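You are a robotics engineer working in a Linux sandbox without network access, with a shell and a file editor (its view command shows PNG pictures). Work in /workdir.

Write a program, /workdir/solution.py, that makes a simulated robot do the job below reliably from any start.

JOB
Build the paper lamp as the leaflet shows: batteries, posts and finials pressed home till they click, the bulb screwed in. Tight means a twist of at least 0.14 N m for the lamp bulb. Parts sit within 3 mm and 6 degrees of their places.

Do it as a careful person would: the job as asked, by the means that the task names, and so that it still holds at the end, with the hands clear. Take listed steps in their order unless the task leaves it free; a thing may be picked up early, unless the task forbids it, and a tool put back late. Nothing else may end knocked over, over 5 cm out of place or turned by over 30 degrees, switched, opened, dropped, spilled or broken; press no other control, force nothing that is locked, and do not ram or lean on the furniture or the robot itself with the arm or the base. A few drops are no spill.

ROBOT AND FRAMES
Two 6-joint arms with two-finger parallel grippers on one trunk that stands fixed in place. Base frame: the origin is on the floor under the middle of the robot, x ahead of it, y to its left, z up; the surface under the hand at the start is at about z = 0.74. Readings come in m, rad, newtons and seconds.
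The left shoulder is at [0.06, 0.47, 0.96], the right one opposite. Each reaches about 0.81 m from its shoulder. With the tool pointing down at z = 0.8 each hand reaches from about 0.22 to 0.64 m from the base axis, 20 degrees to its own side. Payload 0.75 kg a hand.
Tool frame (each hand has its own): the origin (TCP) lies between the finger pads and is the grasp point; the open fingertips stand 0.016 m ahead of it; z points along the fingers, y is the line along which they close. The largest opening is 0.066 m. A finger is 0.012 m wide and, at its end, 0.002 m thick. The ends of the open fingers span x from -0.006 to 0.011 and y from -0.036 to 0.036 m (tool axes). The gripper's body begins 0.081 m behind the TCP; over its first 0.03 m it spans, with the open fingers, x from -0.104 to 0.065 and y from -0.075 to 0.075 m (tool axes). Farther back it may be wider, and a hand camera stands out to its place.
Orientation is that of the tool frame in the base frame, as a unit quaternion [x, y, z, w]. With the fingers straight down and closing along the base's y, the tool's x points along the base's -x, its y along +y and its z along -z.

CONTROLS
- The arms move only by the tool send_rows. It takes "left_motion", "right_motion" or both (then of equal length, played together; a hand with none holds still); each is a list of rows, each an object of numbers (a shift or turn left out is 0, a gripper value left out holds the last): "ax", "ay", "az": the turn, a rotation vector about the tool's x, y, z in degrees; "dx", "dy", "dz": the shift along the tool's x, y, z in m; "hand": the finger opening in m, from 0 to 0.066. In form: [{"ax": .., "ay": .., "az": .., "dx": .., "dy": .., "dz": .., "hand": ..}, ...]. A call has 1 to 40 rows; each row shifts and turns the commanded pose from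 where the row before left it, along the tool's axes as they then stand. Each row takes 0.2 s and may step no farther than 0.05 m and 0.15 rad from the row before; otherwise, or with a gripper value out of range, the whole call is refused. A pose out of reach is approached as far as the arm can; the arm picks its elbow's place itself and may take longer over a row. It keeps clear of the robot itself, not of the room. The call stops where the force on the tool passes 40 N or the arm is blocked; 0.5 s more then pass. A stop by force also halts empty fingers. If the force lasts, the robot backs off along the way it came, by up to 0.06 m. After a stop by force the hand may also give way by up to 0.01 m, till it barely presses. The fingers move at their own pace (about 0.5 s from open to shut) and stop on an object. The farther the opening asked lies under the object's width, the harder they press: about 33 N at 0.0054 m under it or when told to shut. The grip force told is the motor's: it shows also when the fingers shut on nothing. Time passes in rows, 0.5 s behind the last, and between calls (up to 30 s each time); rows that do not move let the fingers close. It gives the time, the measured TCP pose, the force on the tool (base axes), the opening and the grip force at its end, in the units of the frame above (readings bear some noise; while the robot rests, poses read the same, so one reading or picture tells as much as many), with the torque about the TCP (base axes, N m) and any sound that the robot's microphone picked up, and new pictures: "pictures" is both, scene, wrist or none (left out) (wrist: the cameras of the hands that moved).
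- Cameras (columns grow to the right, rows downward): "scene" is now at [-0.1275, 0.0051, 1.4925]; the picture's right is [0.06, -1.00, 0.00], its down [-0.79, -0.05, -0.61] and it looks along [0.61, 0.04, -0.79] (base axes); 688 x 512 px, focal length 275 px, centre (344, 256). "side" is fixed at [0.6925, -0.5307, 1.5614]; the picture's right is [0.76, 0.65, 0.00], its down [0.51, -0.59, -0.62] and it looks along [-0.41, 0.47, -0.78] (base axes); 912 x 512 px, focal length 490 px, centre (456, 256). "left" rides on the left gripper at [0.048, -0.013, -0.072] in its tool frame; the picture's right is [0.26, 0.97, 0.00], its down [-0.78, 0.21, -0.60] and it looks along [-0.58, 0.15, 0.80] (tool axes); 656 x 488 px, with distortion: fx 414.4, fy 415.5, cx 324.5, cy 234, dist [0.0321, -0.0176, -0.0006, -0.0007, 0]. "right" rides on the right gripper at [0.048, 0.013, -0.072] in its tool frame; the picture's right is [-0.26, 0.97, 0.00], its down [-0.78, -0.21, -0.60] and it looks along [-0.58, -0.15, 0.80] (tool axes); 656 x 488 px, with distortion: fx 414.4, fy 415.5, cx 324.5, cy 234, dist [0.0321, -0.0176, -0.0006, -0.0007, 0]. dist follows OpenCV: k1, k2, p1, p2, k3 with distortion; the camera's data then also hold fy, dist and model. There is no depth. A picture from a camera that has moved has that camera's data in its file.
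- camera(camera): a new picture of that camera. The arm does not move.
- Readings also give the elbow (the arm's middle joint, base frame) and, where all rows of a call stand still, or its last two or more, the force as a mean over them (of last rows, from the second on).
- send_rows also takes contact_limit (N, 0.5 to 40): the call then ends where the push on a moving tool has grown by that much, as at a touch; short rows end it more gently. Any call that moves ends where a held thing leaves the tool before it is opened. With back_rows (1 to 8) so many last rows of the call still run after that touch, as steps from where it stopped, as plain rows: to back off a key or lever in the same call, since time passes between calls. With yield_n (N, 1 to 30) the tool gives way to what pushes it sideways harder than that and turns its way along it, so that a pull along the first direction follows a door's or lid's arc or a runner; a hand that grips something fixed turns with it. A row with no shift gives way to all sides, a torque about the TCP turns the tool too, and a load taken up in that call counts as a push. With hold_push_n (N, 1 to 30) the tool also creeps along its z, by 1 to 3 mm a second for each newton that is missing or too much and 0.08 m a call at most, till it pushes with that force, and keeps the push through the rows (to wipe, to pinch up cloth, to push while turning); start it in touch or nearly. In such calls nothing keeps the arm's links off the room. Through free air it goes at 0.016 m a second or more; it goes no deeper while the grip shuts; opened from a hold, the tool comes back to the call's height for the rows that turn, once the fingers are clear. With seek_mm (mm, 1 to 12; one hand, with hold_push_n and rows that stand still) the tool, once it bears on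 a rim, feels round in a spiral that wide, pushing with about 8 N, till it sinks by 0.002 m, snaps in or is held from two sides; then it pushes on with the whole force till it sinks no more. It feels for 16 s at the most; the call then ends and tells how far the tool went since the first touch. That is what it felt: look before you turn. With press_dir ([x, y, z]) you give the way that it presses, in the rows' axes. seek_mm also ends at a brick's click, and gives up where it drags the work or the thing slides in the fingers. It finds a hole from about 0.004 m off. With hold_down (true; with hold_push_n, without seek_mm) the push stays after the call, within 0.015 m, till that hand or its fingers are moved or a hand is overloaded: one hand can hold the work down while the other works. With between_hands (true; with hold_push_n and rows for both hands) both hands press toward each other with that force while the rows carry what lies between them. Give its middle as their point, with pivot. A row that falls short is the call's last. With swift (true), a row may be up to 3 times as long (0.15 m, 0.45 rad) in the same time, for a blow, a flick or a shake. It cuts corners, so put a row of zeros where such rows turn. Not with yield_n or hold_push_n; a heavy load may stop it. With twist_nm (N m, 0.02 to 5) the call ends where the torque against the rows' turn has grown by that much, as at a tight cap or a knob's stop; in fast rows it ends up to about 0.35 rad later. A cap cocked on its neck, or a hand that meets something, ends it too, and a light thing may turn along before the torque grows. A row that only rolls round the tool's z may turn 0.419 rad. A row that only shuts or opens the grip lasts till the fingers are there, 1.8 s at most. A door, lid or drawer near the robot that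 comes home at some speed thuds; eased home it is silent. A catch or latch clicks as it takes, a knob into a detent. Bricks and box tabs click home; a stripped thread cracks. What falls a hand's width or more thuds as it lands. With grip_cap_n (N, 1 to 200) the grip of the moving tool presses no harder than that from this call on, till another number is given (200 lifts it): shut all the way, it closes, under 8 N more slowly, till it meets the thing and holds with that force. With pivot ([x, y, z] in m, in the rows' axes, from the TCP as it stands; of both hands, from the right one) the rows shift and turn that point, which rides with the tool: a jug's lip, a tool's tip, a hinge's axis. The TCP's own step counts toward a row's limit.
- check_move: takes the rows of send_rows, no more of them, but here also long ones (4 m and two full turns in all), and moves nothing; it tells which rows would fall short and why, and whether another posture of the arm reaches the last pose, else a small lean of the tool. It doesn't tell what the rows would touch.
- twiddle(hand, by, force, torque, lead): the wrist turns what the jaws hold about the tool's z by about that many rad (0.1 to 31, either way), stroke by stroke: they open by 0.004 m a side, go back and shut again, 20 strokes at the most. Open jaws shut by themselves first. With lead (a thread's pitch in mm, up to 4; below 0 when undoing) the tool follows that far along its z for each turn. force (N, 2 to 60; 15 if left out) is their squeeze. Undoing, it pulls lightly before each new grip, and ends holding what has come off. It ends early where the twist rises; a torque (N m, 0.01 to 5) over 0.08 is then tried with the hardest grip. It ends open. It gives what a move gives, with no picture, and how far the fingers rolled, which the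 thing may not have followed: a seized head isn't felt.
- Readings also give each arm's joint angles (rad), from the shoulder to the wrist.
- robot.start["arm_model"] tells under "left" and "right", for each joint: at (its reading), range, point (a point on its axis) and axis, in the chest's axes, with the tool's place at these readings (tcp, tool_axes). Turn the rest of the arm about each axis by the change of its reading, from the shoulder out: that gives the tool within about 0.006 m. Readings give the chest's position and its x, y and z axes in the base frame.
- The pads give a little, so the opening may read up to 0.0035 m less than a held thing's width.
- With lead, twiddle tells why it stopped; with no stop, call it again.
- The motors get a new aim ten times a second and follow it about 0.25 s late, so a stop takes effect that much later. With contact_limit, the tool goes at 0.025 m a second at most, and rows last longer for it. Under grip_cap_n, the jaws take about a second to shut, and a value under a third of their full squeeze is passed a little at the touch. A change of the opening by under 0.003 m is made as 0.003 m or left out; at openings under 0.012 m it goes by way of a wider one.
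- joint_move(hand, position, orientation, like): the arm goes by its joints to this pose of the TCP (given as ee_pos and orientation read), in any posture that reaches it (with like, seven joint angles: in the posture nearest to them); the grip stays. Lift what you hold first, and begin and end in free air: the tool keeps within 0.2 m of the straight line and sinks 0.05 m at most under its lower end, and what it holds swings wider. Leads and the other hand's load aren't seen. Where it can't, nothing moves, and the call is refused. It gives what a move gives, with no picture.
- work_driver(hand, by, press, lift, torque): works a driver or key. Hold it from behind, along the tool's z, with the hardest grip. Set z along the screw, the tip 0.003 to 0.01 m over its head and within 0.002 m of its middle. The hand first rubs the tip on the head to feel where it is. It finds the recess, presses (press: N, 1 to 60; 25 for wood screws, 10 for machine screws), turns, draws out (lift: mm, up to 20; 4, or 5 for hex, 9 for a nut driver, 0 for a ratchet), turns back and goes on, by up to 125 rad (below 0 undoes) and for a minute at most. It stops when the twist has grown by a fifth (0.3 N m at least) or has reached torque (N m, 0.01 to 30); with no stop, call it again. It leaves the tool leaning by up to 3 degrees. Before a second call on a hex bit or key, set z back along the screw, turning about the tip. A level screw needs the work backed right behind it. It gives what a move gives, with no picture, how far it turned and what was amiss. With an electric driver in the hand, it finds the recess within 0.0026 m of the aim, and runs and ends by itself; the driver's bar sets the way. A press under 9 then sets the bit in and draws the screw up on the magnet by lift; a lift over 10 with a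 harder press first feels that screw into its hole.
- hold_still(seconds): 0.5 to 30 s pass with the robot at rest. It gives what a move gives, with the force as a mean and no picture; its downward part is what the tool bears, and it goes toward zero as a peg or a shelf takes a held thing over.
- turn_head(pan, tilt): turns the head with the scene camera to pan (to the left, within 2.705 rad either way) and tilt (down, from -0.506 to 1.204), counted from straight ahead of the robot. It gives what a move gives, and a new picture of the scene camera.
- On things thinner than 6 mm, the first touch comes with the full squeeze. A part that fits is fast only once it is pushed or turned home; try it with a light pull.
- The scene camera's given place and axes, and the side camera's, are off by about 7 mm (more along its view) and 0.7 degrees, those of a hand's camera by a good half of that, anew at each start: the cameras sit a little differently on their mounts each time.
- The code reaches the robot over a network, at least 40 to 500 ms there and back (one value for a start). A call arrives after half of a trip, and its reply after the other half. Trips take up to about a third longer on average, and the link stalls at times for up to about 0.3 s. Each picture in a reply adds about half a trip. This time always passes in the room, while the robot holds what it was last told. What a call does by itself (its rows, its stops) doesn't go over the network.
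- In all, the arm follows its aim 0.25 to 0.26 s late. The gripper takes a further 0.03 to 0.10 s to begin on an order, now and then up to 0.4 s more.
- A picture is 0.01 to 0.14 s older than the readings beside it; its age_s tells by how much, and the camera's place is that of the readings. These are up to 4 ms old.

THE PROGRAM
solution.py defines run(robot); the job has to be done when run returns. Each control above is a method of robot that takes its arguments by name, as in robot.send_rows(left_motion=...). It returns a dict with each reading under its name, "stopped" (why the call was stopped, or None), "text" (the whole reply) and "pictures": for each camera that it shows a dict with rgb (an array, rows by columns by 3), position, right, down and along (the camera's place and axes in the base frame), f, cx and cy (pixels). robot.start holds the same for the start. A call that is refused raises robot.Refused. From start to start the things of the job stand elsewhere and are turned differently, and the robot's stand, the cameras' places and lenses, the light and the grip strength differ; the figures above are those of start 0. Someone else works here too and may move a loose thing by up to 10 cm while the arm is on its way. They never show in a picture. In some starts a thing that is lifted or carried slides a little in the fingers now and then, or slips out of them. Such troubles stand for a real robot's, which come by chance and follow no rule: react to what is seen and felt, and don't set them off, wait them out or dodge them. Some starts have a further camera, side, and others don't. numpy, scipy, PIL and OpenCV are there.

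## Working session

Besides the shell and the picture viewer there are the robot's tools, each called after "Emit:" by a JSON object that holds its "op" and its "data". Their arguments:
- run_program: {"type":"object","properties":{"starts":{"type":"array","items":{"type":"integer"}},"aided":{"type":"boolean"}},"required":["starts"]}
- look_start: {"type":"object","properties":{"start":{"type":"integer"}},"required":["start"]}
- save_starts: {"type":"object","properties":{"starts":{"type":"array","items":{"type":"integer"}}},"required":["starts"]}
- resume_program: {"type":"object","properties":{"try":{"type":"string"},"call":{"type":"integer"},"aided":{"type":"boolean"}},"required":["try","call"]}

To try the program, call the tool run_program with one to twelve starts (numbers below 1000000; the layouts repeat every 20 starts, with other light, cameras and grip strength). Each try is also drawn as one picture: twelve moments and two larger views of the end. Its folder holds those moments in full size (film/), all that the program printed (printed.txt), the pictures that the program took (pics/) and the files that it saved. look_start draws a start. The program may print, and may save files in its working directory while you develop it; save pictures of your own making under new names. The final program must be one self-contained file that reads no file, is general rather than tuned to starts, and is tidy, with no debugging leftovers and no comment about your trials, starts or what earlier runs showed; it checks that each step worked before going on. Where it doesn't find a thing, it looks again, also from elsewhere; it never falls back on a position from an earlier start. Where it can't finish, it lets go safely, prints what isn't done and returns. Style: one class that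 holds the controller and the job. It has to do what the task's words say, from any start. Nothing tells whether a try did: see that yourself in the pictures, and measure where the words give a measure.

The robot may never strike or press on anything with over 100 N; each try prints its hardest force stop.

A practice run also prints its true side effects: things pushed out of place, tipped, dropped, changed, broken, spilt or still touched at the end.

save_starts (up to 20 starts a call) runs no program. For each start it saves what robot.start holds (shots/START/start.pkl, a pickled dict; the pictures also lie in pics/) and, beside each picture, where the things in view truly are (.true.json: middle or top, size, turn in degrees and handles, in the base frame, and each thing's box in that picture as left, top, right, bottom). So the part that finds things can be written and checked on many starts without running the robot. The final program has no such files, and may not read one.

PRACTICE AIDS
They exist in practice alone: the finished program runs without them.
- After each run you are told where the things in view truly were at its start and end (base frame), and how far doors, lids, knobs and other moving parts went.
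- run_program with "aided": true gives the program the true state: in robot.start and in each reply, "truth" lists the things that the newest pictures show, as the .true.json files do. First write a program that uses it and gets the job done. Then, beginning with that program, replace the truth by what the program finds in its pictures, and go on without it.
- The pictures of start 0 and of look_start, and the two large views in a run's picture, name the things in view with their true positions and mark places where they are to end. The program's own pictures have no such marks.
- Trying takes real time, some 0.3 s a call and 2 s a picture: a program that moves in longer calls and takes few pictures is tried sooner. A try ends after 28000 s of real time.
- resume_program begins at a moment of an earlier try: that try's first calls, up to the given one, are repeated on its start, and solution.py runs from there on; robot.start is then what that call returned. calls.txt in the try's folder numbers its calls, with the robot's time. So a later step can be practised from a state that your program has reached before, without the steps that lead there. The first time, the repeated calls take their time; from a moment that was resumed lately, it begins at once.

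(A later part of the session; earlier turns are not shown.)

```bash
cd /workdir; cat src/core.py
```

```text
# ---------------------------------------------------------------- the controller and the job

TABLE_HEIGHT = 0.749
ROOT, ZERO, FLEX, WOBBLE = slice(0, 6), slice(6, 12), slice(12, 15), slice(15, 21)
WOBBLE_SIGMAS = np.array([0.0005] * 3 + [0.002] * 3)
FIT_FLOOR = np.array([0.0001] * 3 + [0.0007] * 3)
SURVEY = [(-0.03, 0.05, 0.33, 0.7, 1.0), (0, 0, 0.25, 1.5, 0.9), (0, 0, 0.25, 0.0, 0.8), (-0.15, 0, 0.28, 0.4, 1.3),
          (-0.15, 0.25, 0.33, 0.0, 1.45), (-0.02, 0.25, 0.3, -0.5, 1.1), (-0.02, 0.33, 0.3, 1.0, 1.1)]
PARKED = np.array([0.75, -0.45, 1.75, 0.0, 1.65, 0.4])


class Trouble(Exception):
    """A step could not be done as planned."""


def camera_pose(picture):
    u, _, vt = np.linalg.svd(np.array([picture['right'], picture['down'], picture['along']]).T)
    return pose(u @ vt, picture['position'])


class LampBuilder:
    def __init__(self, robot):
        self.robot = robot
        self.rng = np.random.default_rng(0)
        self.covariance = np.zeros((0, 0))
        self.frames = []
        self.stand = shift(-0.5, 0, -TABLE_HEIGHT)
        self.arms = self.left, self.right = [self.make_arm(name) for name in SIDE]
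        self.fixtures = [node(model=GROUND), node(model=HOLDERS)]
        self.parts = []
        self.take_readings(robot.start)

    # ------------------------------------------------------------ what is known, and how well

    def enlist(self, covariance):
        """Makes room in the filter for further unknowns and tells where they are."""
        slot = len(self.covariance) + np.arange(len(covariance))
        self.covariance = np.pad(self.covariance, (0, len(slot)))
        self.covariance[np.ix_(slot, slot)] = covariance
        return slot

    def doubt(self, frame, covariance):
        """Forgets how well the place of a frame was known."""
        if frame.slot is None:
            frame.slot = self.enlist(covariance)
            self.frames.append(frame)
        self.covariance[frame.slot] = self.covariance[:, frame.slot] = 0
        self.covariance[np.ix_(frame.slot, frame.slot)] = covariance + 1e-10 * np.eye(6)

    def make_arm(self, name):
        start, side = self.robot.start, SIDE[name]
        build = start['arm_model'][name]
        shoulder = shift(*np.add(start['chest position'], build['point'][1]))
        read = pose(Rotation.from_quat(start[name + '_orientation']).as_matrix(), start[name + '_ee_pos'])
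        read[:3, :3] = forward(side, np.delete(build['at'], 2))[:3, :3]
        mount = inverse(read) @ camera_pose(start['pictures'][name])
        tool = node(model=GRIPPER)
        arm = Record(name=name, side=side, shoulder=shoulder, mount=mount, tool=tool, camera=node(mount.copy(), tool),
                     fingers=[node(parent=tool, model=one) for one in FINGERS], errors=np.zeros(21), held=None,
                     joints=np.delete(build['at'], 2), aim=np.delete(build['at'], 2), width=OPEN)
        arm.slot = self.enlist(variances([0.014, 0.014, 0.005], [0.008, 0.008, 0.012], [0.018, 0.01, 0.01, 0.04, 0.025, 0.03],
                                         [0.003, 0.01, 0.01], WOBBLE_SIGMAS))
        self.doubt(arm.camera, variances([0.0035] * 3, [0.006] * 3))
        return arm

    def root(self, arm):
        return self.stand @ arm.shoulder @ nudge(arm.errors[ROOT])

    def joint_errors(self, arm, q):
        return arm.errors[ZERO] + np.r_[0, 0, arm.errors[FLEX] * weight_torques(arm.side, q), 0]

    def tool_at(self, arm, q):
        """Where the tool truly is when the joints read so."""
        return self.root(arm) @ forward(arm.side, q + self.joint_errors(arm, q)) @ nudge(arm.errors[WOBBLE])

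    def joints_for(self, arm, T):
        """What the joints read when the tool truly is there."""
        true = backward(arm.side, inverse(self.root(arm)) @ T @ inverse(nudge(arm.errors[WOBBLE])))
        read = true - self.joint_errors(arm, true - arm.errors[ZERO])
        return read if true[2] > ELBOW_OFFSET + 0.05 else np.r_[read[:2], 0, read[3:]]

    def set_joints(self, arm, q):
        """Takes a new reading of the joints; what was learnt of the tool's small local error fades with the way."""
        kept = np.exp(-np.abs(q - arm.joints).max() / 0.5 - 0.02)
        slot = arm.slot[WOBBLE]
        arm.errors[WOBBLE] *= kept
        self.covariance[slot] *= kept
        self.covariance[:, slot] *= kept
        self.covariance[slot, slot] += (1 - kept ** 2) * WOBBLE_SIGMAS ** 2
        arm.joints = q
        arm.tool.T = self.tool_at(arm, q)

    def take_readings(self, reply):
        for arm in self.arms:
            q = np.delete(reply[arm.name + '_joint angles'], 2)
            miss = reply[arm.name + '_ee_pos'] - (arm.shoulder @ forward(arm.side, q))[:3, 3]
            J = jacobian(arm.side, q)[:3]
            self.set_joints(arm, q + J.T @ np.linalg.solve(J @ J.T + 0.003 * np.eye(3), miss))
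            arm.width = reply[arm.name + '_grip_width']
            for side, one in zip((-1, 1), arm.fingers):
                one.T = shift(0, side * arm.width / 2, 0)

    def sensitivity(self, free):
        """How a step of each of these frames follows from the filter's unknowns."""
        G = np.zeros((6 * len(free), len(self.covariance)))
        for k, frame in enumerate(free):
            rows = G[6 * k:6 * k + 6]
            arm = next((arm for arm in self.arms if arm.tool is frame), None)
            if arm is None:
                rows[:, frame.slot] = np.eye(6)
                continue
            q = arm.joints + self.joint_errors(arm, arm.joints)
            T = forward(arm.side, q)
            J = adjoint(pose(T[:3, :3].T)) @ jacobian(arm.side, q)
            rows[:, arm.slot] = np.c_[adjoint(inverse(T)), J, J[:, 2:5] * weight_torques(arm.side, q), np.eye(6)]
        return G

    def uncertainty(self, free):
        G = self.sensitivity(free)
        return G @ self.covariance @ G.T

    def absorb(self, free, start, posterior):
        """Takes a fit of the free frames, begun at these poses, into the filter."""
        G = self.sensitivity(free)
        prior, unit = G @ self.covariance @ G.T, np.eye(len(G))
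        step = np.concatenate([offset(T, frame.T) for T, frame in zip(start, free)])
        information = np.linalg.inv(posterior) - np.linalg.inv(prior)
        floor = np.linalg.inv(unit + information * np.tile(FIT_FLOOR, len(free)) ** 2)
        gain = self.covariance @ G.T @ np.linalg.inv(unit + floor @ information @ prior) @ floor
        change = gain @ np.linalg.solve(posterior, step)
        self.covariance -= gain @ information @ G @ self.covariance
        self.covariance = (self.covariance + self.covariance.T) / 2
        for T, frame in zip(start, free):
            frame.T = T
        for frame in self.frames:
            frame.T = frame.T @ nudge(change[frame.slot])
        for arm in self.arms:
            arm.errors += change[arm.slot]
            arm.tool.T = self.tool_at(arm, arm.joints)

    def add_part(self, kind, T, covariance):
        part = node(T, model=kind)
        part.done = False
        self.doubt(part, covariance)
        self.parts.append(part)
        return part

    # ------------------------------------------------------------ seeing

    def bodies(self):
        return self.fixtures + self.parts + [body for arm in self.arms for body in (arm.tool, *arm.fingers)]

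    def snap(self, arm):
        picture = self.robot.camera(camera=arm.name)['pictures'][arm.name]
        self.set_joints(arm, backward(arm.side, inverse(arm.shoulder) @ camera_pose(picture) @ inverse(arm.mount)))
        view = make_view(picture, arm.camera)
        view.arm = arm
        return view

    def scene(self, view, traced):
        return view, [body for body in self.bodies() if body is not view.arm.tool], traced

    def refit(self, scenes, free, sought=(), least=0.4, reaches=(6, 4, 2.5)):
        """Fits the free frames to the scenes, and keeps the fit if the pictures bear it out.

        Each of sought is a frame that may be far off, with the bodies by which it is found."""
        start, covariance = [frame.T.copy() for frame in free], self.uncertainty(free)
        for frame, marks in sought:
            sights = [edges(view, shown, [body for body in shown if marks(body)]) for view, shown, _ in scenes]
            search(sights, [frame], self.uncertainty([frame]), self.rng)
        result = fit(scenes, free, start, covariance, reaches)
        result.good = support(result)[0] > least
        if result.good:
            self.absorb(free, start, result.covariance)
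        else:
            for T, frame in zip(start, free):
                frame.T = T
        return result

    def register(self, views, focus=()):
        """Improves the places of the hands and the parts by these views; those in focus may be far off."""
        landmarks = self.fixtures + [part for part in self.parts if part.parent is None and not among(part, focus)]
        sought = [(view.arm.tool, lambda body: among(body, landmarks)) for view in views
                  if np.diag(self.uncertainty([view.arm.tool]))[3:].max() > 0.006 ** 2]
        sought += [(part, lambda body, part=part: body is part) for part in focus]
        scenes = [self.scene(view, self.fixtures + self.parts + self.other(view.arm).fingers) for view in views]
        return self.refit(scenes, [arm.tool for arm in self.arms] + [view.camera for view in views] + self.parts, sought)

    def measure_mount(self, arm):
        """Finds how the camera sits on the hand from the outlines of the fingers at several openings."""
        scenes = []
        for width in (0.02, 0.04, OPEN):
            self.send(arm, [{'hand': width}])
            fingers = [node(one.T, arm.tool, one.model) for one in arm.fingers]
            scenes.append((self.snap(arm), fingers, fingers))
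        for _ in range(4):
            result = self.refit(scenes, [arm.camera], [(arm.camera, lambda body: True)], 0.7, (10, 6, 4, 2.5))
            if result.good:
                break
        return result

    def resting_doubt(self, kind, T, across, turn):
        """The covariance of a part that rests on something level."""
        heart = pose(at=apply(T, kind.heart))
        A = adjoint(inverse(T) @ heart)
        return A @ variances(across, across, 0.001, 0.04, 0.04, turn) @ A.T

    def wanted(self):
        return [kind for kind, count in STOCK if sum(part.model is kind for part in self.parts) < count]

    def discover(self, view):
        """Seeks the missing parts in patches of their colour that the model does not explain."""
        _, bodies, _ = self.scene(view, [])
        grid = np.stack(np.meshgrid(*(np.arange(1.0, n - 1, 3) for n in view.size)), -1)
        material = cast(view, bodies, grid.reshape(-1, 2))[1].reshape(grid.shape[:2])
        if (material == MATERIAL['mat']).sum() < 300:
            return
        view.balance = np.median(sample(view.tone, grid)[material == MATERIAL['mat']], 0)
        likely = unlikeness(view, grid).argmin(-1)
        C = placed(view.camera)
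        for kind in self.wanted():
            mask = (likely == MATERIAL[kind.colour]) & np.isin(material, (MATERIAL['mat'], MATERIAL['table']))
            mask = cv2.morphologyEx(mask.astype(np.uint8), cv2.MORPH_OPEN, np.ones((2, 2), np.uint8), anchor=(0, 0))
            _, _, stats, middles = cv2.connectedComponentsWithStats(mask)
            for area, middle in sorted(zip(stats[1:, 4], middles[1:] * 3 + 2.5), key=lambda patch: -patch[0])[:8]:
                ray = C[:3, :3] @ np.r_[(middle - view.centre) / view.f, 1]
                depth = (0.01 - C[2, 3]) / min(ray[2], -1e-6)
                spot = C[:3, 3] + depth * ray
                in_bounds = -0.3 < spot[0] < 0.14 and -0.52 < spot[1] < 0.45
                if in_bounds and 0.25 < area * (3 * depth / view.f[0]) ** 2 / kind.area < 2.5 and among(kind, self.wanted()):
                    self.identify(view, kind, ray)

    def identify(self, view, kind, ray):
        """Tries a part in each way of resting on this line of sight, and enters the one that fits the picture."""
        _, bodies, _ = self.scene(view, [])
        eye = placed(view.camera)[:3, 3]
        spot = eye + ray * (0.01 - eye[2]) / ray[2]
        ground = 0.0 if -0.24 < spot[0] < 0.1 and abs(spot[1]) < 0.41 else TABLE_TOP
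        patch = surround(view, bodies, spot, kind.radius + 0.012)
        best, most = None, 0.0
        for R, height, turns in kind.rests:
            heart = eye + ray * (ground + height - eye[2]) / ray[2]

            def trial(x):
                return node(pose(rz(x[2]) @ R, heart + [x[0], x[1], 0]) @ shift(*-np.array(kind.heart)), model=kind)

            def gain(x):
                return explains(patch, trial(x))[0]

            x = np.array([0, 0, max(turns, key=lambda turn: gain((0, 0, turn)))], float)
            x, gained = climb(gain, x, np.array([0.004, 0.004, 0.16 * (len(turns) > 1)]))
            if gained > most:
                best, most = trial(x), gained
        if best is None:
            return
        start, covariance = best.T.copy(), self.resting_doubt(kind, best.T, 0.003, 0.1) + 1e-9 * np.eye(6)
        share, _ = support(fit([(view, bodies + [best], [best])], [best], [start], covariance))
        gained, shown, whole = explains(patch, best)
        self.note('identify', kind.name, best.T[:3, 3], best.T[:3, 2], share, gained / max(shown, 1e-9), shown / max(whole, 1e-9))
        if share > 0.62 and shown > 0.8 * whole and gained > 0.45 * shown:
            self.add_part(kind, best.T, self.resting_doubt(kind, best.T, 0.0015, 0.05))

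    def forget(self, part):
        self.parts = [other for other in self.parts if other is not part]

    def review(self, result):
        """Forgets the loose parts that are not where they were thought to be, and seeks the missing ones."""
        for part in self.parts:
            share, amount = support(result, [part])
            if part.parent is None and not part.done and part.model.rests and amount > 12 and share < 0.45:
                self.note('forget', part.model.name, part.T[:3, 3], share, amount)
                self.forget(part)
        for seen in result.sights:
            if self.wanted():
                self.discover(seen.view)

    def look(self, *arms, focus=()):
        result = self.register([self.snap(arm) for arm in arms], focus)
        if result.good:
            self.review(result)
        return result

    def note(self, *things):
        pass

    def locate_kit(self):
        """Finds the kit in the head camera's picture, and so the robot's place in the kit's frame."""
        picture = self.robot.camera(camera='scene')['pictures']['scene']
        kit = node(shift(0.5, 0, TABLE_HEIGHT))
        view = make_view(picture, node(camera_pose(picture)))
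        layout = [node(T, kit, kind) for kind, T in [(GROUND, pose()), (HOLDERS, pose())] + LAYOUT]
        hands = [node(inverse(self.stand) @ placed(body), None, body.model) for body in self.bodies()[2:]]
        seen = edges(view, layout, layout)
        pick = self.rng.choice(np.flatnonzero(seen.differs), 300)
        points = np.array([apply(layout[body].T, point) for body, point in zip(seen.body[pick], seen.local[pick])])
        places = np.stack(np.meshgrid(np.arange(0.3, 0.71, 0.012), np.arange(-0.25, 0.25, 0.012), TABLE_HEIGHT), -1).reshape(-1, 3)
        tone, trials = cv2.GaussianBlur(view.tone, (0, 0), 1.5), []
        for turn in np.arange(-0.45, 0.46, 0.05):
            uv = pixels(view, apply(inverse(view.camera.T), places[:, None] + points @ rz(turn).T))
            scores = contrast(tone, uv, seen.normal[pick], seen.probe[pick], 3).mean(1)
            trials.append((scores.max(), pose(rz(turn), places[scores.argmax()])))
        kit.T = max(trials, key=lambda trial: trial[0])[1]
        free, start = [kit, view.camera], [kit.T.copy(), view.camera.T.copy()]
        covariance = variances([0.02, 0.02, 0.005, 1e-4, 1e-4, 0.05], [0.005, 0.005, 0.008], [0.01] * 3)
        search([edges(view, layout + hands, layout)], free, covariance, self.rng)
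        result = fit([(view, layout + hands, layout)], free, start, covariance, reaches=(3, 2.5, 2))
        self.stand = inverse(kit.T)
        for kind, T in LAYOUT:
            self.add_part(kind, T.copy(), variances(kind.play))
        for arm in self.arms:
            arm.tool.T = self.tool_at(arm, arm.joints)
        return result

    # ------------------------------------------------------------ moving

    def play(self, arm, path, width=None, rest=0, **options):
        """Sends the arm through these joint readings, aiming past each by what the joints' friction takes."""
        aim, anchor, lag, rows = arm.aim, arm.joints, arm.aim - arm.joints, []
        for q in path:
            going = np.abs(q - anchor) > 0.0004
            lag = np.where(going, np.sign(q - anchor) * DEAD_BAND, lag)
            anchor = np.where(going, q, anchor)
            rows += rows_between(arm.side, aim, anchor + lag)
            aim = anchor + lag
        rows += [{} for _ in range(rest)]
        if width is not None:
            rows[0]['hand'] = float(width)
        reply = self.send(arm, rows, **options)
        arm.aim = arm.joints + np.clip(aim - arm.joints, -DEAD_BAND, DEAD_BAND) * (not reply['stopped'])
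        return reply

    def send(self, arm, rows, **options):
        for first in range(0, len(rows), 40):
            reply = self.robot.send_rows(**{arm.name + '_motion': rows[first:first + 40]}, pictures='none', **options)
            self.take_readings(reply)
            if reply['stopped']:
                break
        return reply

    def line(self, arm, start, goal, step=0.01):
        """Joint readings along a straight way of the tool, or None if the arm cannot follow it."""
        turn, way = offset(start, goal)[3:], goal[:3, 3] - start[:3, 3]
        count = int(max(np.linalg.norm(way), 0.12 * np.linalg.norm(turn)) / step + 1)
        path = np.array([self.joints_for(arm, pose(start[:3, :3] @ expm(turn * t), start[:3, 3] + way * t))
                         for t in np.linspace(0, 1, count + 1)])
        if min(map(slack, path[1:])) < -0.04 or np.abs(np.diff(path, axis=0)).max() > 0.6:
            return None
        return path[1:]

    def glide(self, arm, goal, step=0.01, **options):
        path = self.line(arm, arm.tool.T, goal, step)
        if path is None:
            raise Trouble('a straight way is out of reach')
        return self.play(arm, path, **options)

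    def settle(self, arm, goal, tolerance=0.0007, tries=4, point=(0, 0, 0)):
        """Corrects the tool's place till the given point of it is near enough across the vertical."""
        for _ in range(tries):
            miss = apply(goal, point) - apply(arm.tool.T, point)
            if np.linalg.norm(miss * [1, 1, 0.4]) < tolerance:
                break
            self.glide(arm, goal)

    def surroundings(self, arm, without=(), other_arm=True):
        things = [(placed(body), body.model.boxes) for body in self.fixtures + self.parts
                  if not among(body, without) and not rides_on(body, arm.tool)
                  and (other_arm or body.parent is None)]
        things.append((LEAFLET, [box(0.02, 0, 0.18, 0.04, 0.5, 0.4)]))
        if other_arm:
            other = self.other(arm)
            things += [(placed(body), body.model.boxes) for body in (other.tool, *other.fingers)]
            things += [(pose(at=middle), [box(0, 0, 0, 0.1, 0.1, 0.1, 0.05)]) for middle in self.forearm(other, other.joints)]
        return obstacles(things)

    def other(self, arm):
        return self.left if arm is self.right else self.right

    def forearm(self, arm, q):
        points = apply(self.root(arm), chain(arm.side, q + arm.errors[ZERO])[1])
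        return np.linspace(points[2], points[3], 7)

    def skin(self, arm, width=None):
        """Spheres on the fingers and on what they hold, in the tool's frame."""
        spheres = [fingers_skin(arm.width if width is None else width)]
        if arm.held is not None:
            spheres.append(moved(arm.held.T, shell(arm.held.model.boxes, 0.012)))
        return np.vstack(spheres)

    def clearance(self, arm, q, things, skin, T=None):
        T = self.tool_at(arm, q) if T is None else T
        return min(gap(moved(T, skin), things), gap(moved(T, GRIPPER_SKIN), things),
                   gap(np.c_[self.forearm(arm, q), np.full(7, 0.04)], things))

    def route(self, arm, goal, things, skin):
        """Joint readings that lead clear of things to the goal, closer together where the way is narrow."""
        start = arm.joints
        ends = [(self.tool_at(arm, q)[:3, 3], self.clearance(arm, q, things, skin)) for q in (start, goal)]

        def leg(a, b, margin):
            span = max(np.linalg.norm(jacobian(arm.side, q)[:3] @ (b - a)) + 0.12 * np.abs(b - a)[3:].sum() for q in (a, b))
            span = max(span, 0.33 * np.linalg.norm(offset(forward(arm.side, a), forward(arm.side, b))[3:]), 1e-6)
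            path, t, room = [], 0.0, self.clearance(arm, a, things, skin)
            while t < 1:
                t = min(t + np.clip(0.9 * room, 0.006, 0.045) / span, 1.0)
                path.append(a + t * (b - a))
                T = self.tool_at(arm, path[-1])
                room = self.clearance(arm, path[-1], things, skin, T)
                if room < min(margin, *(0.8 * least - 0.001 + 0.1 * np.linalg.norm(T[:3, 3] - at) for at, least in ends)):
                    return None
            return path

        def raised(q, height):
            T = shift(0, 0, height) @ self.tool_at(arm, q)
            inward = (self.root(arm)[:3, 3] - T[:3, 3]) * [1, 1, 0]
            options = (self.joints_for(arm, shift(*(k * inward)) @ T) for k in (0, 0.03, 0.07, 0.12, 0.2))
            return next((via for via in options if slack(via) > 0), q)

        def detours():
            yield []
            for height in (0.03, 0.06, 0.1, 0.15, 0.2):
                yield from ([raised(goal, height)], [raised(start, height)], [raised(start, height), raised(goal, height)])
            for _ in range(25):
                a, b = (raised(q, self.rng.uniform(0.02, 0.2)) for q in (start, goal))
                middle = (a + b) / 2 + self.rng.uniform(0, 1) * (PARKED - (a + b) / 2) * [1, 1, 1, 0, 0, 0]
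                yield [a, np.clip(middle + self.rng.normal(0, 0.12, 6), LOWEST, HIGHEST), b]

        for margin in (0.025, 0.01):
            for vias in detours():
                path, corners = [], [start, *vias, goal]
                for a, b in zip(corners, corners[1:]):
                    steps = leg(a, b, margin)
                    if steps is None:
                        break
                    path += steps + steps[-1:]
                else:
                    return path[:-1]
        return None

    def travel(self, arm, goal, width=None):
        """Takes the arm through free air to these joint readings, with the other arm out of the way if need be."""
        skin = self.skin(arm) if width is None else np.vstack([self.skin(arm), self.skin(arm, width)])
        things, other = self.surroundings(arm), self.other(arm)
        blocked = self.clearance(arm, goal, things, skin) < min(
            0.012, self.clearance(arm, goal, self.surroundings(arm, other_arm=False), skin) - 1e-6)
        path = None if blocked else self.route(arm, goal, things, skin)
        if path is None and np.abs(other.joints - PARKED).max() > 0.1 and goal is not PARKED:
            self.travel(other, PARKED)
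            path = self.route(arm, goal, self.surroundings(arm), skin)
        if path is None:
            raise Trouble('no free way for the arm')
        return self.play(arm, path, width)

    def vantage(self, arm, points, distance, liking, without=()):
        """Joint readings from which the arm's camera sees these points, in the direction that is liked best."""
        target, options = np.mean(points, 0), []
        for heading, pitch, roll, farther in self.rng.uniform((-np.pi, 0.05, -np.pi, 0), (np.pi, 1.55, np.pi, 1), (500, 4)):
            axes = rz(heading) @ ry(np.pi / 2 + pitch) @ rz(roll)
            T = pose(axes, target - distance * (1 + farther ** 2) * axes[:, 2]) @ inverse(arm.camera.T)
            options.append((liking(axes[:, 2]) - 0.6 * farther ** 2, T))
        options += [(liking(along), pose(T[:3, :3], target - distance * along - T[:3, :3] @ arm.camera.T[:3, 3]))
                    for T in [arm.tool.T] for along in [placed(arm.camera)[:3, 2]]]
        options = [(merit, T, self.joints_for(arm, T)) for merit, T in options]
        options = [(merit - 0.06 * np.abs(q - arm.joints).sum(), T, q) for merit, T, q in options if slack(q) > 0.06]
        things, skin, best = self.surroundings(arm, other_arm=self.other(arm).held is not None), self.skin(arm, OPEN), None
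        bodies = [body for body in self.bodies() if not rides_on(body, arm.tool) and not among(body, without)]
        for merit, T, q in sorted(options, key=lambda option: -option[0]):
            if best is not None and merit < best[0]:
                break
            if self.clearance(arm, q, things, skin) > 0.025:
                view = Record(camera=node(T @ arm.camera.T), f=np.full(2, 400.0), centre=np.full(2, 240.0), size=np.full(2, 480))
                ahead = apply(inverse(view.camera.T), points)
                merit -= 3 * np.mean(cast(view, bodies, pixels(view, ahead))[0] < ahead[:, 2] - 0.004)
                if best is None or merit > best[0]:
                    best = merit, q
        if best is None:
            raise Trouble('no place to look from')
        return best[1]

    def look_at(self, arm, points, distance, liking, focus=()):
        self.travel(arm, self.vantage(arm, points, distance, liking, focus), OPEN)
        return self.look(arm, focus=focus)

    # ------------------------------------------------------------ the job

    def survey(self):
        """Finds the kit and the loose parts, and learns the arms' errors on the way."""
        self.locate_kit()
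        for arm in self.arms:
            self.travel(arm, PARKED)
        for arm in self.arms:
            for number, (x, y, distance, heading, pitch) in enumerate(SURVEY):
                wish = rz(arm.side * heading) @ ry(pitch) @ [1, 0, 0]
                self.travel(arm, self.vantage(arm, [(x, -arm.side * y, 0.035)], distance, lambda along: 4 * along @ wish))
                if number == 0:
                    self.measure_mount(arm)
                self.look(arm)
            self.travel(arm, PARKED)
```

```bash
cd /workdir; cat src/dev.py src/draw.py src/exp3.py; cat tools/base.py tools/dry.py
```

```text
import sys, time, pickle, os, traceback
cv2.setNumThreads(1)
np.set_printoptions(precision=4,suppress=True,linewidth=220)
def fmt(x):
    if isinstance(x,(float,np.floating)): return f'{x:.4g}'
    if isinstance(x,np.ndarray): return np.array2string(x,precision=4,separator=' ')
    return str(x)
class Dev(LampBuilder):
    def __init__(self,robot):
        self.out=open('dev.txt','w',buffering=1); self.log=[]; self.clock=0; self.calls=0; self.shot=0; self.t0=time.time(); self.overlays=True
        super().__init__(robot)
    def note(self,*a): print(f'[{self.calls} {self.clock:.0f}]',*map(fmt,a),file=self.out)
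    def snap(self,arm):
        self.calls+=1; return super().snap(arm)
    def locate_kit(self):
        self.calls+=1; r=super().locate_kit(); self.note('kit',inverse(self.stand)[:3,3],support(r)[0]); return r
    def send(self,arm,rows,**o):
        q0=arm.joints.copy(); aim=arm.aim.copy()
        r=super().send(arm,rows,**o); self.calls+=(len(rows)+39)//40; self.clock=r['clock']; self.reply=r
        self.log.append(dict(h=arm.name,q0=q0,aim0=aim,rows=rows,q=arm.joints.copy(),o=o,T=arm.tool.T.copy(),r={k:v for k,v in r.items() if k!='pictures'}))
        extra=[l for l in r['text'].split('\n') if not l.startswith(('left_','right_','chest','head','clock','left joints','right joints'))]
        if extra or r['stopped']: self.note('REPLY',arm.name,r['stopped'],'|'.join(extra))
        return r
    def measure_mount(self,arm):
        r=super().measure_mount(arm); self.note('mount',arm.name,support(r)[0],(offset(arm.mount,arm.camera.T)*1e3).round(1)); return r
    def register(self,views,focus=()):
        T0=[v.arm.tool.T.copy() for v in views]; F0=[p.T.copy() for p in focus]
        r=super().register(views,focus); self.shot+=1
        self.note('see',self.shot,*[f'{v.arm.name} {(offset(T,v.arm.tool.T)*1e3).round(1)}' for v,T in zip(views,T0)],np.round(support(r),2),*[f'{p.model.name} {np.round(support(r,[p]),2)} {(offset(T,p.T)*1e3).round(1)}' for p,T in zip(focus,F0)])
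        if self.overlays:
            for seen in r.sights: cv2.imwrite(f'see{self.shot:03d}_{seen.view.arm.name}.jpg',draw(seen,1.5),[1,88])
        self.log.append(dict(shot=self.shot,views=[dict(call=self.calls-len(views)+i+1,h=v.arm.name,C=placed(v.camera),bodies=[(b.model.name,placed(b)) for b in self.bodies()]) for i,v in enumerate(views)]))
        return r
    def state(self,arm,tag,goal=None):
        r=self.reply; h=arm.name
        self.note(tag,h,'at',(arm.tool.T[:3,3]*1e3).round(1),*([] if goal is None else ['miss',((arm.tool.T[:3,3]-goal[:3,3])*1e3).round(1),(logm(arm.tool.T[:3,:3]@goal[:3,:3].T)*1e3).round(0)]),'F',r[h+'_force'],'T',r[h+'_wrist_torque'],'w',r[h+'_grip_width'],r[h+'_grip_force'])
    def save(self):
        import resource
        self.note('cpu',time.process_time(),'real',time.time()-self.t0,'MB',resource.getrusage(0).ru_maxrss//1024)
        pickle.dump(self.log,open('log.pkl','wb'))
    def checkpoint(self,name):
        d={k:v for k,v in vars(self).items() if k not in('robot','out','log')}
        models={id(m):k for k,m in globals().items() if isinstance(m,Record) and hasattr(m,'boxes')}; models.update({id(m):f'FINGERS[{i}]' for i,m in enumerate(FINGERS)})
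        class P(pickle.Pickler):
            def persistent_id(s,o): return models.get(id(o))
        with open(f'state_{name}.pkl','wb') as f: P(f).dump(d)
        self.note('CHECKPOINT',name,'call',self.calls)
    @classmethod
    def restore(cls,robot,path):
        class U(pickle.Unpickler):
            def persistent_load(s,k): return eval(k)
        self=cls.__new__(cls); vars(self).update(U(open(path,'rb')).load())
        self.robot=robot; self.out=open('dev.txt','w',buffering=1); self.log=[]; self.t0=time.time()
        return self
def guarded(b,f):
    try: f(b)
    except Exception: b.note(traceback.format_exc()); print(traceback.format_exc()[-300:])
    b.save()
def draw(seen,scale=1,rot=True,gamma=0.7):
    im=(255*(seen.view.rgb[...,::-1]/255.)**gamma).astype('u1').copy()
    im=cv2.resize(im,None,fx=scale,fy=scale,interpolation=cv2.INTER_CUBIC if scale>1 else cv2.INTER_AREA)
    uv,_=project(seen,[]); good=getattr(seen,'good',np.zeros(len(uv)))
    for (u,v),g,d in zip((uv+0.5)*scale-0.5,good,seen.differs):
        c=((0,255,0) if d else (255,255,0)) if g>0.3 else ((0,0,255) if d else (255,0,255))
        iu,iv=int(round(u)),int(round(v))
        if 0<=iu<im.shape[1]-1 and 0<=iv<im.shape[0]-1: im[iv:iv+1+(scale>1.2),iu:iu+1+(scale>1.2)]=c
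    return im[::-1,::-1].copy() if rot else im
def sheet(ims,cols,name='/workdir/v/a.png',labels=None):
    H=max(i.shape[0] for i in ims);W=max(i.shape[1] for i in ims)
    ims=[cv2.copyMakeBorder(i,0,H-i.shape[0],0,W-i.shape[1],0) for i in ims]
    for im,l in zip(ims,labels or []): cv2.putText(im,str(l),(5,18),0,0.55,(0,255,255),2)
    while len(ims)%cols: ims.append(np.zeros_like(ims[0]))
    cv2.imwrite(name,np.vstack([np.hstack(ims[i:i+cols]) for i in range(0,len(ims),cols)]))
def exp(b):
    b.survey()
    for p in b.parts[10:]: b.note(p.model.name,(p.T[:3,3]*1e3).round(1),p.T[:3,2].round(2))
    for a in b.arms: b.note((a.errors*1e3).round(1))
    b.checkpoint('surveyed')
    rng=np.random.default_rng(1)
    for arm in b.arms:
        for k in range(5):
            for _ in range(200):
                T=pose(tool_axes(arm.side*rng.uniform(0,1.57),rng.uniform(0.4,1.2),rng.random()<0.5),[rng.uniform(-.06,.06),rng.uniform(-.06,.06),rng.uniform(0.12,0.25)])
                q=b.joints_for(arm,shift(0,0,0.04)@T)
                if slack(q)>0.03 and b.clearance(arm,b.joints_for(arm,T),b.surroundings(arm),b.skin(arm))>0.03: break
            b.travel(arm,q); b.state(arm,'travel',shift(0,0,0.04)@T)
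            b.glide(arm,shift(0,0,0.01)@T); b.state(arm,'down',shift(0,0,0.01)@T)
            b.glide(arm,shift(0,0,0.003)@T); b.state(arm,'down',shift(0,0,0.003)@T)
            b.glide(arm,T); b.state(arm,'down',T)
            for i in range(3): b.glide(arm,T); b.state(arm,'fix',T)
        b.travel(arm,PARKED)
    arm=b.right
    q=np.array([0.6,0.7,0.6,0,0.9,0]); b.travel(arm,q)
    path=[q+[0,0.015*k,-0.03*k,0,0,0] for k in range(1,14)]
    rows=[]; a=arm.aim
    for p in path: rows+=rows_between(arm.side,a,p); a=p
    b.note(b.robot.check_move(right_motion=rows)['text'])
    for p in path: b.play(arm,[p]); b.note('stretch',p[2],arm.joints)
def run(robot): guarded(Dev(robot),exp)
import pickle,sys,time,json,glob
def load(*names):
    for f in names: exec(compile(open(f'/workdir/src/{f}.py').read(),f'/workdir/src/{f}.py','exec'),globals())
load('kin','vision','model')
np.set_printoptions(precision=4,suppress=True,linewidth=200)
HANDS=('left','right')
exec(open('/workdir/src/draw.py').read())
# kinematic dry run without pictures
import pickle,sys,os
os.makedirs('/tmp/dry',exist_ok=True); os.chdir('/tmp/dry')
exec(compile(open('/workdir/solution.py').read(),'/workdir/solution.py','exec'))
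class Fake:
    class Refused(Exception): pass
    def __init__(s,k):
        s.start=pickle.load(open(f'/workdir/shots/{k}/start.pkl','rb')); s.r={k:v for k,v in s.start.items() if k not in('pictures','arm_model')}; s.r['text']=''
        s.sh={h:shift(0.06,-SIDE[h]*0.47,0.96) for h in SIDE}; s.T={h:forward(SIDE[h],np.delete(s.start[h+'_joint angles'],2)) for h in SIDE}
    def camera(s,camera): return {'pictures':{camera:s.start['pictures'][camera]}}
    def check_move(s,**k): return {'text':''}
    def send_rows(s,left_motion=None,right_motion=None,**k):
        for h,rows in(('left',left_motion),('right',right_motion)):
            for r in rows or []:
                d=np.array([r.get(k,0) for k in('dx','dy','dz','ax','ay','az')],float); d[3:]=np.radians(d[3:]); s.T[h]=s.T[h]@nudge(d); s.r['clock']+=0.2
                if 'hand' in r: s.r[h+'_grip_width']=r['hand']
            s.r[h+'_ee_pos']=(s.sh[h]@s.T[h])[:3,3]; s.r[h+'_joint angles']=np.insert(backward(SIDE[h],s.T[h]),2,0)
        s.r['clock']+=0.7
        return dict(s.r)
DEAD_BAND*=0
Dev.look=lambda s,*a,**k: None
Dev.measure_mount=lambda s,*a,**k: None
run(Fake(int(sys.argv[1])))
print(open('dev.txt').read()[-int(sys.argv[2]):])
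```

View /workdir/start0/pics/000_side.png

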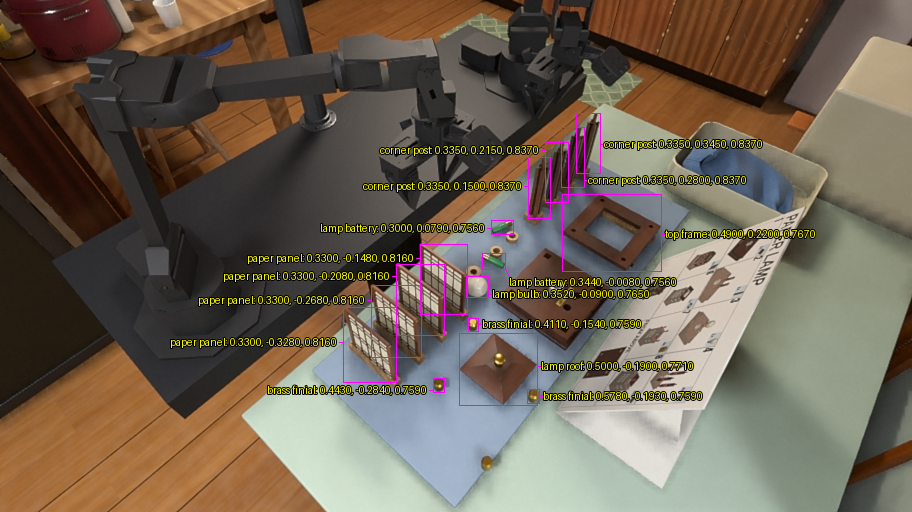

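Emit:
{"op": "run_program", "data": {"starts": [0,17,5]}}

```text
start 0: the program ran to its end; ended at 223 s after 132 calls; force stops 0; side effects: none; picture: runs/006_start0/film.png
truly, at the start (base frame, m): paper panel middle [0.33, -0.148, 0.816], turned 0.0 degrees; paper panel middle [0.33, -0.208, 0.816], turned 0.0 degrees; paper panel middle [0.33, -0.268, 0.816], turned 0.0 degrees; paper panel middle [0.33, -0.328, 0.816], turned 0.0 degrees; top frame middle [0.49, 0.22, 0.767], turned -90.0 degrees; lamp roof middle [0.5, -0.19, 0.771], turned -90.0 degrees; lamp battery middle [0.3, 0.079, 0.756], turned -19.0 degrees; lamp battery middle [0.344, -0.008, 0.756], turned -82.0 degrees; lamp bulb middle [0.352, -0.09, 0.765], turned 142.0 degrees; corner post middle [0.335, 0.15, 0.837], turned -90.0 degrees; brass finial middle [0.443, -0.284, 0.759], turned 18.0 degrees; corner post middle [0.335, 0.215, 0.837], turned -90.0 degrees; brass finial middle [0.578, -0.193, 0.759], turned 75.0 degrees; corner post middle [0.335, 0.28, 0.837], turned -90.0 degrees; brass finial middle [0.411, -0.154, 0.759], turned -73.0 degrees; corner post middle [0.335, 0.345, 0.837], turned -90.0 degrees
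truly, at the end (base frame, m): paper panel middle [0.33, -0.148, 0.816], turned 0.0 degrees; paper panel middle [0.33, -0.208, 0.816], turned 0.0 degrees; paper panel middle [0.33, -0.268, 0.816], turned 0.0 degrees; paper panel middle [0.33, -0.328, 0.816], turned 0.0 degrees; top frame middle [0.49, 0.22, 0.767], turned -90.0 degrees; lamp roof middle [0.5, -0.19, 0.771], turned -90.0 degrees; lamp battery middle [0.3, 0.079, 0.756], turned -19.0 degrees; lamp battery middle [0.344, -0.008, 0.756], turned -82.0 degrees; lamp bulb middle [0.352, -0.09, 0.765], turned 142.0 degrees; corner post middle [0.335, 0.15, 0.837], turned -90.0 degrees; brass finial middle [0.443, -0.284, 0.759], turned 18.0 degrees; corner post middle [0.335, 0.215, 0.837], turned -90.0 degrees; brass finial middle [0.578, -0.193, 0.759], turned 75.0 degrees; corner post middle [0.335, 0.28, 0.837], turned -90.0 degrees; brass finial middle [0.411, -0.154, 0.759], turned -73.0 degrees; corner post middle [0.335, 0.345, 0.837], turned -90.0 degrees

start 17: the program ran to its end; ended at 218 s after 134 calls; force stops 0; side effects: none; picture: runs/006_start17/film.png
truly, at the start (base frame, m): paper panel middle [0.43, -0.148, 0.816], turned 0.0 degrees; paper panel middle [0.43, -0.208, 0.816], turned 0.0 degrees; paper panel middle [0.43, -0.268, 0.816], turned 0.0 degrees; paper panel middle [0.43, -0.328, 0.816], turned 0.0 degrees; top frame middle [0.59, 0.22, 0.767], turned -90.0 degrees; lamp roof middle [0.621, -0.152, 0.771], turned -173.0 degrees; lamp battery middle [0.386, -0.029, 0.756], turned 70.0 degrees; lamp battery middle [0.493, -0.054, 0.756], turned -17.0 degrees; lamp bulb middle [0.476, -0.019, 0.765], turned -35.0 degrees; corner post middle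 [0.435, 0.15, 0.837], turned -90.0 degrees; brass finial middle [0.523, -0.239, 0.759], turned 159.0 degrees; corner post middle [0.435, 0.215, 0.837], turned -90.0 degrees; brass finial middle [0.587, -0.358, 0.759], turned 51.0 degrees; corner post middle [0.435, 0.28, 0.837], turned -90.0 degrees; brass finial middle [0.521, -0.197, 0.759], turned 67.0 degrees; corner post middle [0.435, 0.345, 0.837], turned -90.0 degrees
truly, at the end (base frame, m): paper panel middle [0.43, -0.148, 0.816], turned 0.0 degrees; paper panel middle [0.43, -0.208, 0.816], turned 0.0 degrees; paper panel middle [0.43, -0.268, 0.816], turned 0.0 degrees; paper panel middle [0.43, -0.328, 0.816], turned 0.0 degrees; top frame middle [0.59, 0.22, 0.767], turned -90.0 degrees; lamp roof middle [0.621, -0.152, 0.771], turned -173.0 degrees; lamp battery middle [0.386, -0.029, 0.756], turned 70.0 degrees; lamp battery middle [0.493, -0.054, 0.756], turned -17.0 degrees; lamp bulb middle [0.476, -0.019, 0.765], turned -35.0 degrees; corner post middle [0.435, 0.15, 0.837], turned -90.0 degrees; brass finial middle [0.523, -0.239, 0.759], turned 159.0 degrees; corner post middle [0.435, 0.215, 0.837], turned -90.0 degrees; brass finial middle [0.587, -0.358, 0.759], turned 51.0 degrees; corner post middle [0.435, 0.28, 0.837], turned -90.0 degrees; brass finial middle [0.521, -0.197, 0.759], turned 67.0 degrees; corner post middle [0.435, 0.345, 0.837], turned -90.0 degrees

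start 5: the program ran to its end; ended at 238 s after 132 calls; force stops 0; side effects: none; picture: runs/006_start5/film.png
truly, at the start (base frame, m): paper panel middle [0.33, -0.148, 0.816], turned 0.0 degrees; paper panel middle [0.33, -0.208, 0.816], turned 0.0 degrees; paper panel middle [0.33, -0.268, 0.816], turned 0.0 degrees; paper panel middle [0.33, -0.328, 0.816], turned 0.0 degrees; top frame middle [0.49, 0.22, 0.767], turned -90.0 degrees; lamp roof middle [0.514, -0.232, 0.771], turned 25.0 degrees; lamp battery middle [0.312, 0.049, 0.756], turned 10.0 degrees; lamp battery middle [0.321, 0.111, 0.756], turned -48.0 degrees; lamp bulb middle [0.335, -0.06, 0.784], turned -90.0 degrees; corner post middle [0.335, 0.15, 0.837], turned -90.0 degrees; brass finial middle [0.497, -0.116, 0.759], turned -91.0 degrees; corner post middle [0.335, 0.215, 0.837], turned -90.0 degrees; brass finial middle [0.479, -0.378, 0.759], turned -119.0 degrees; corner post middle [0.335, 0.28, 0.837], turned -90.0 degrees; brass finial middle [0.49, -0.329, 0.759], turned -22.0 degrees; corner post middle [0.335, 0.345, 0.837], turned -90.0 degrees
truly, at the end (base frame, m): paper panel middle [0.33, -0.148, 0.816], turned 0.0 degrees; paper panel middle [0.33, -0.208, 0.816], turned 0.0 degrees; paper panel middle [0.33, -0.268, 0.816], turned 0.0 degrees; paper panel middle [0.33, -0.328, 0.816], turned 0.0 degrees; top frame middle [0.49, 0.22, 0.767], turned -90.0 degrees; lamp roof middle [0.514, -0.232, 0.771], turned 25.0 degrees; lamp battery middle [0.312, 0.049, 0.756], turned 10.0 degrees; lamp battery middle [0.321, 0.111, 0.756], turned -48.0 degrees; lamp bulb middle [0.335, -0.06, 0.784], turned -90.0 degrees; corner post middle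 [0.335, 0.15, 0.837], turned -90.0 degrees; brass finial middle [0.497, -0.116, 0.759], turned -91.0 degrees; corner post middle [0.335, 0.215, 0.837], turned -90.0 degrees; brass finial middle [0.479, -0.378, 0.759], turned -119.0 degrees; corner post middle [0.335, 0.28, 0.837], turned -90.0 degrees; brass finial middle [0.49, -0.329, 0.759], turned -22.0 degrees; corner post middle [0.335, 0.345, 0.837], turned -90.0 degrees
```

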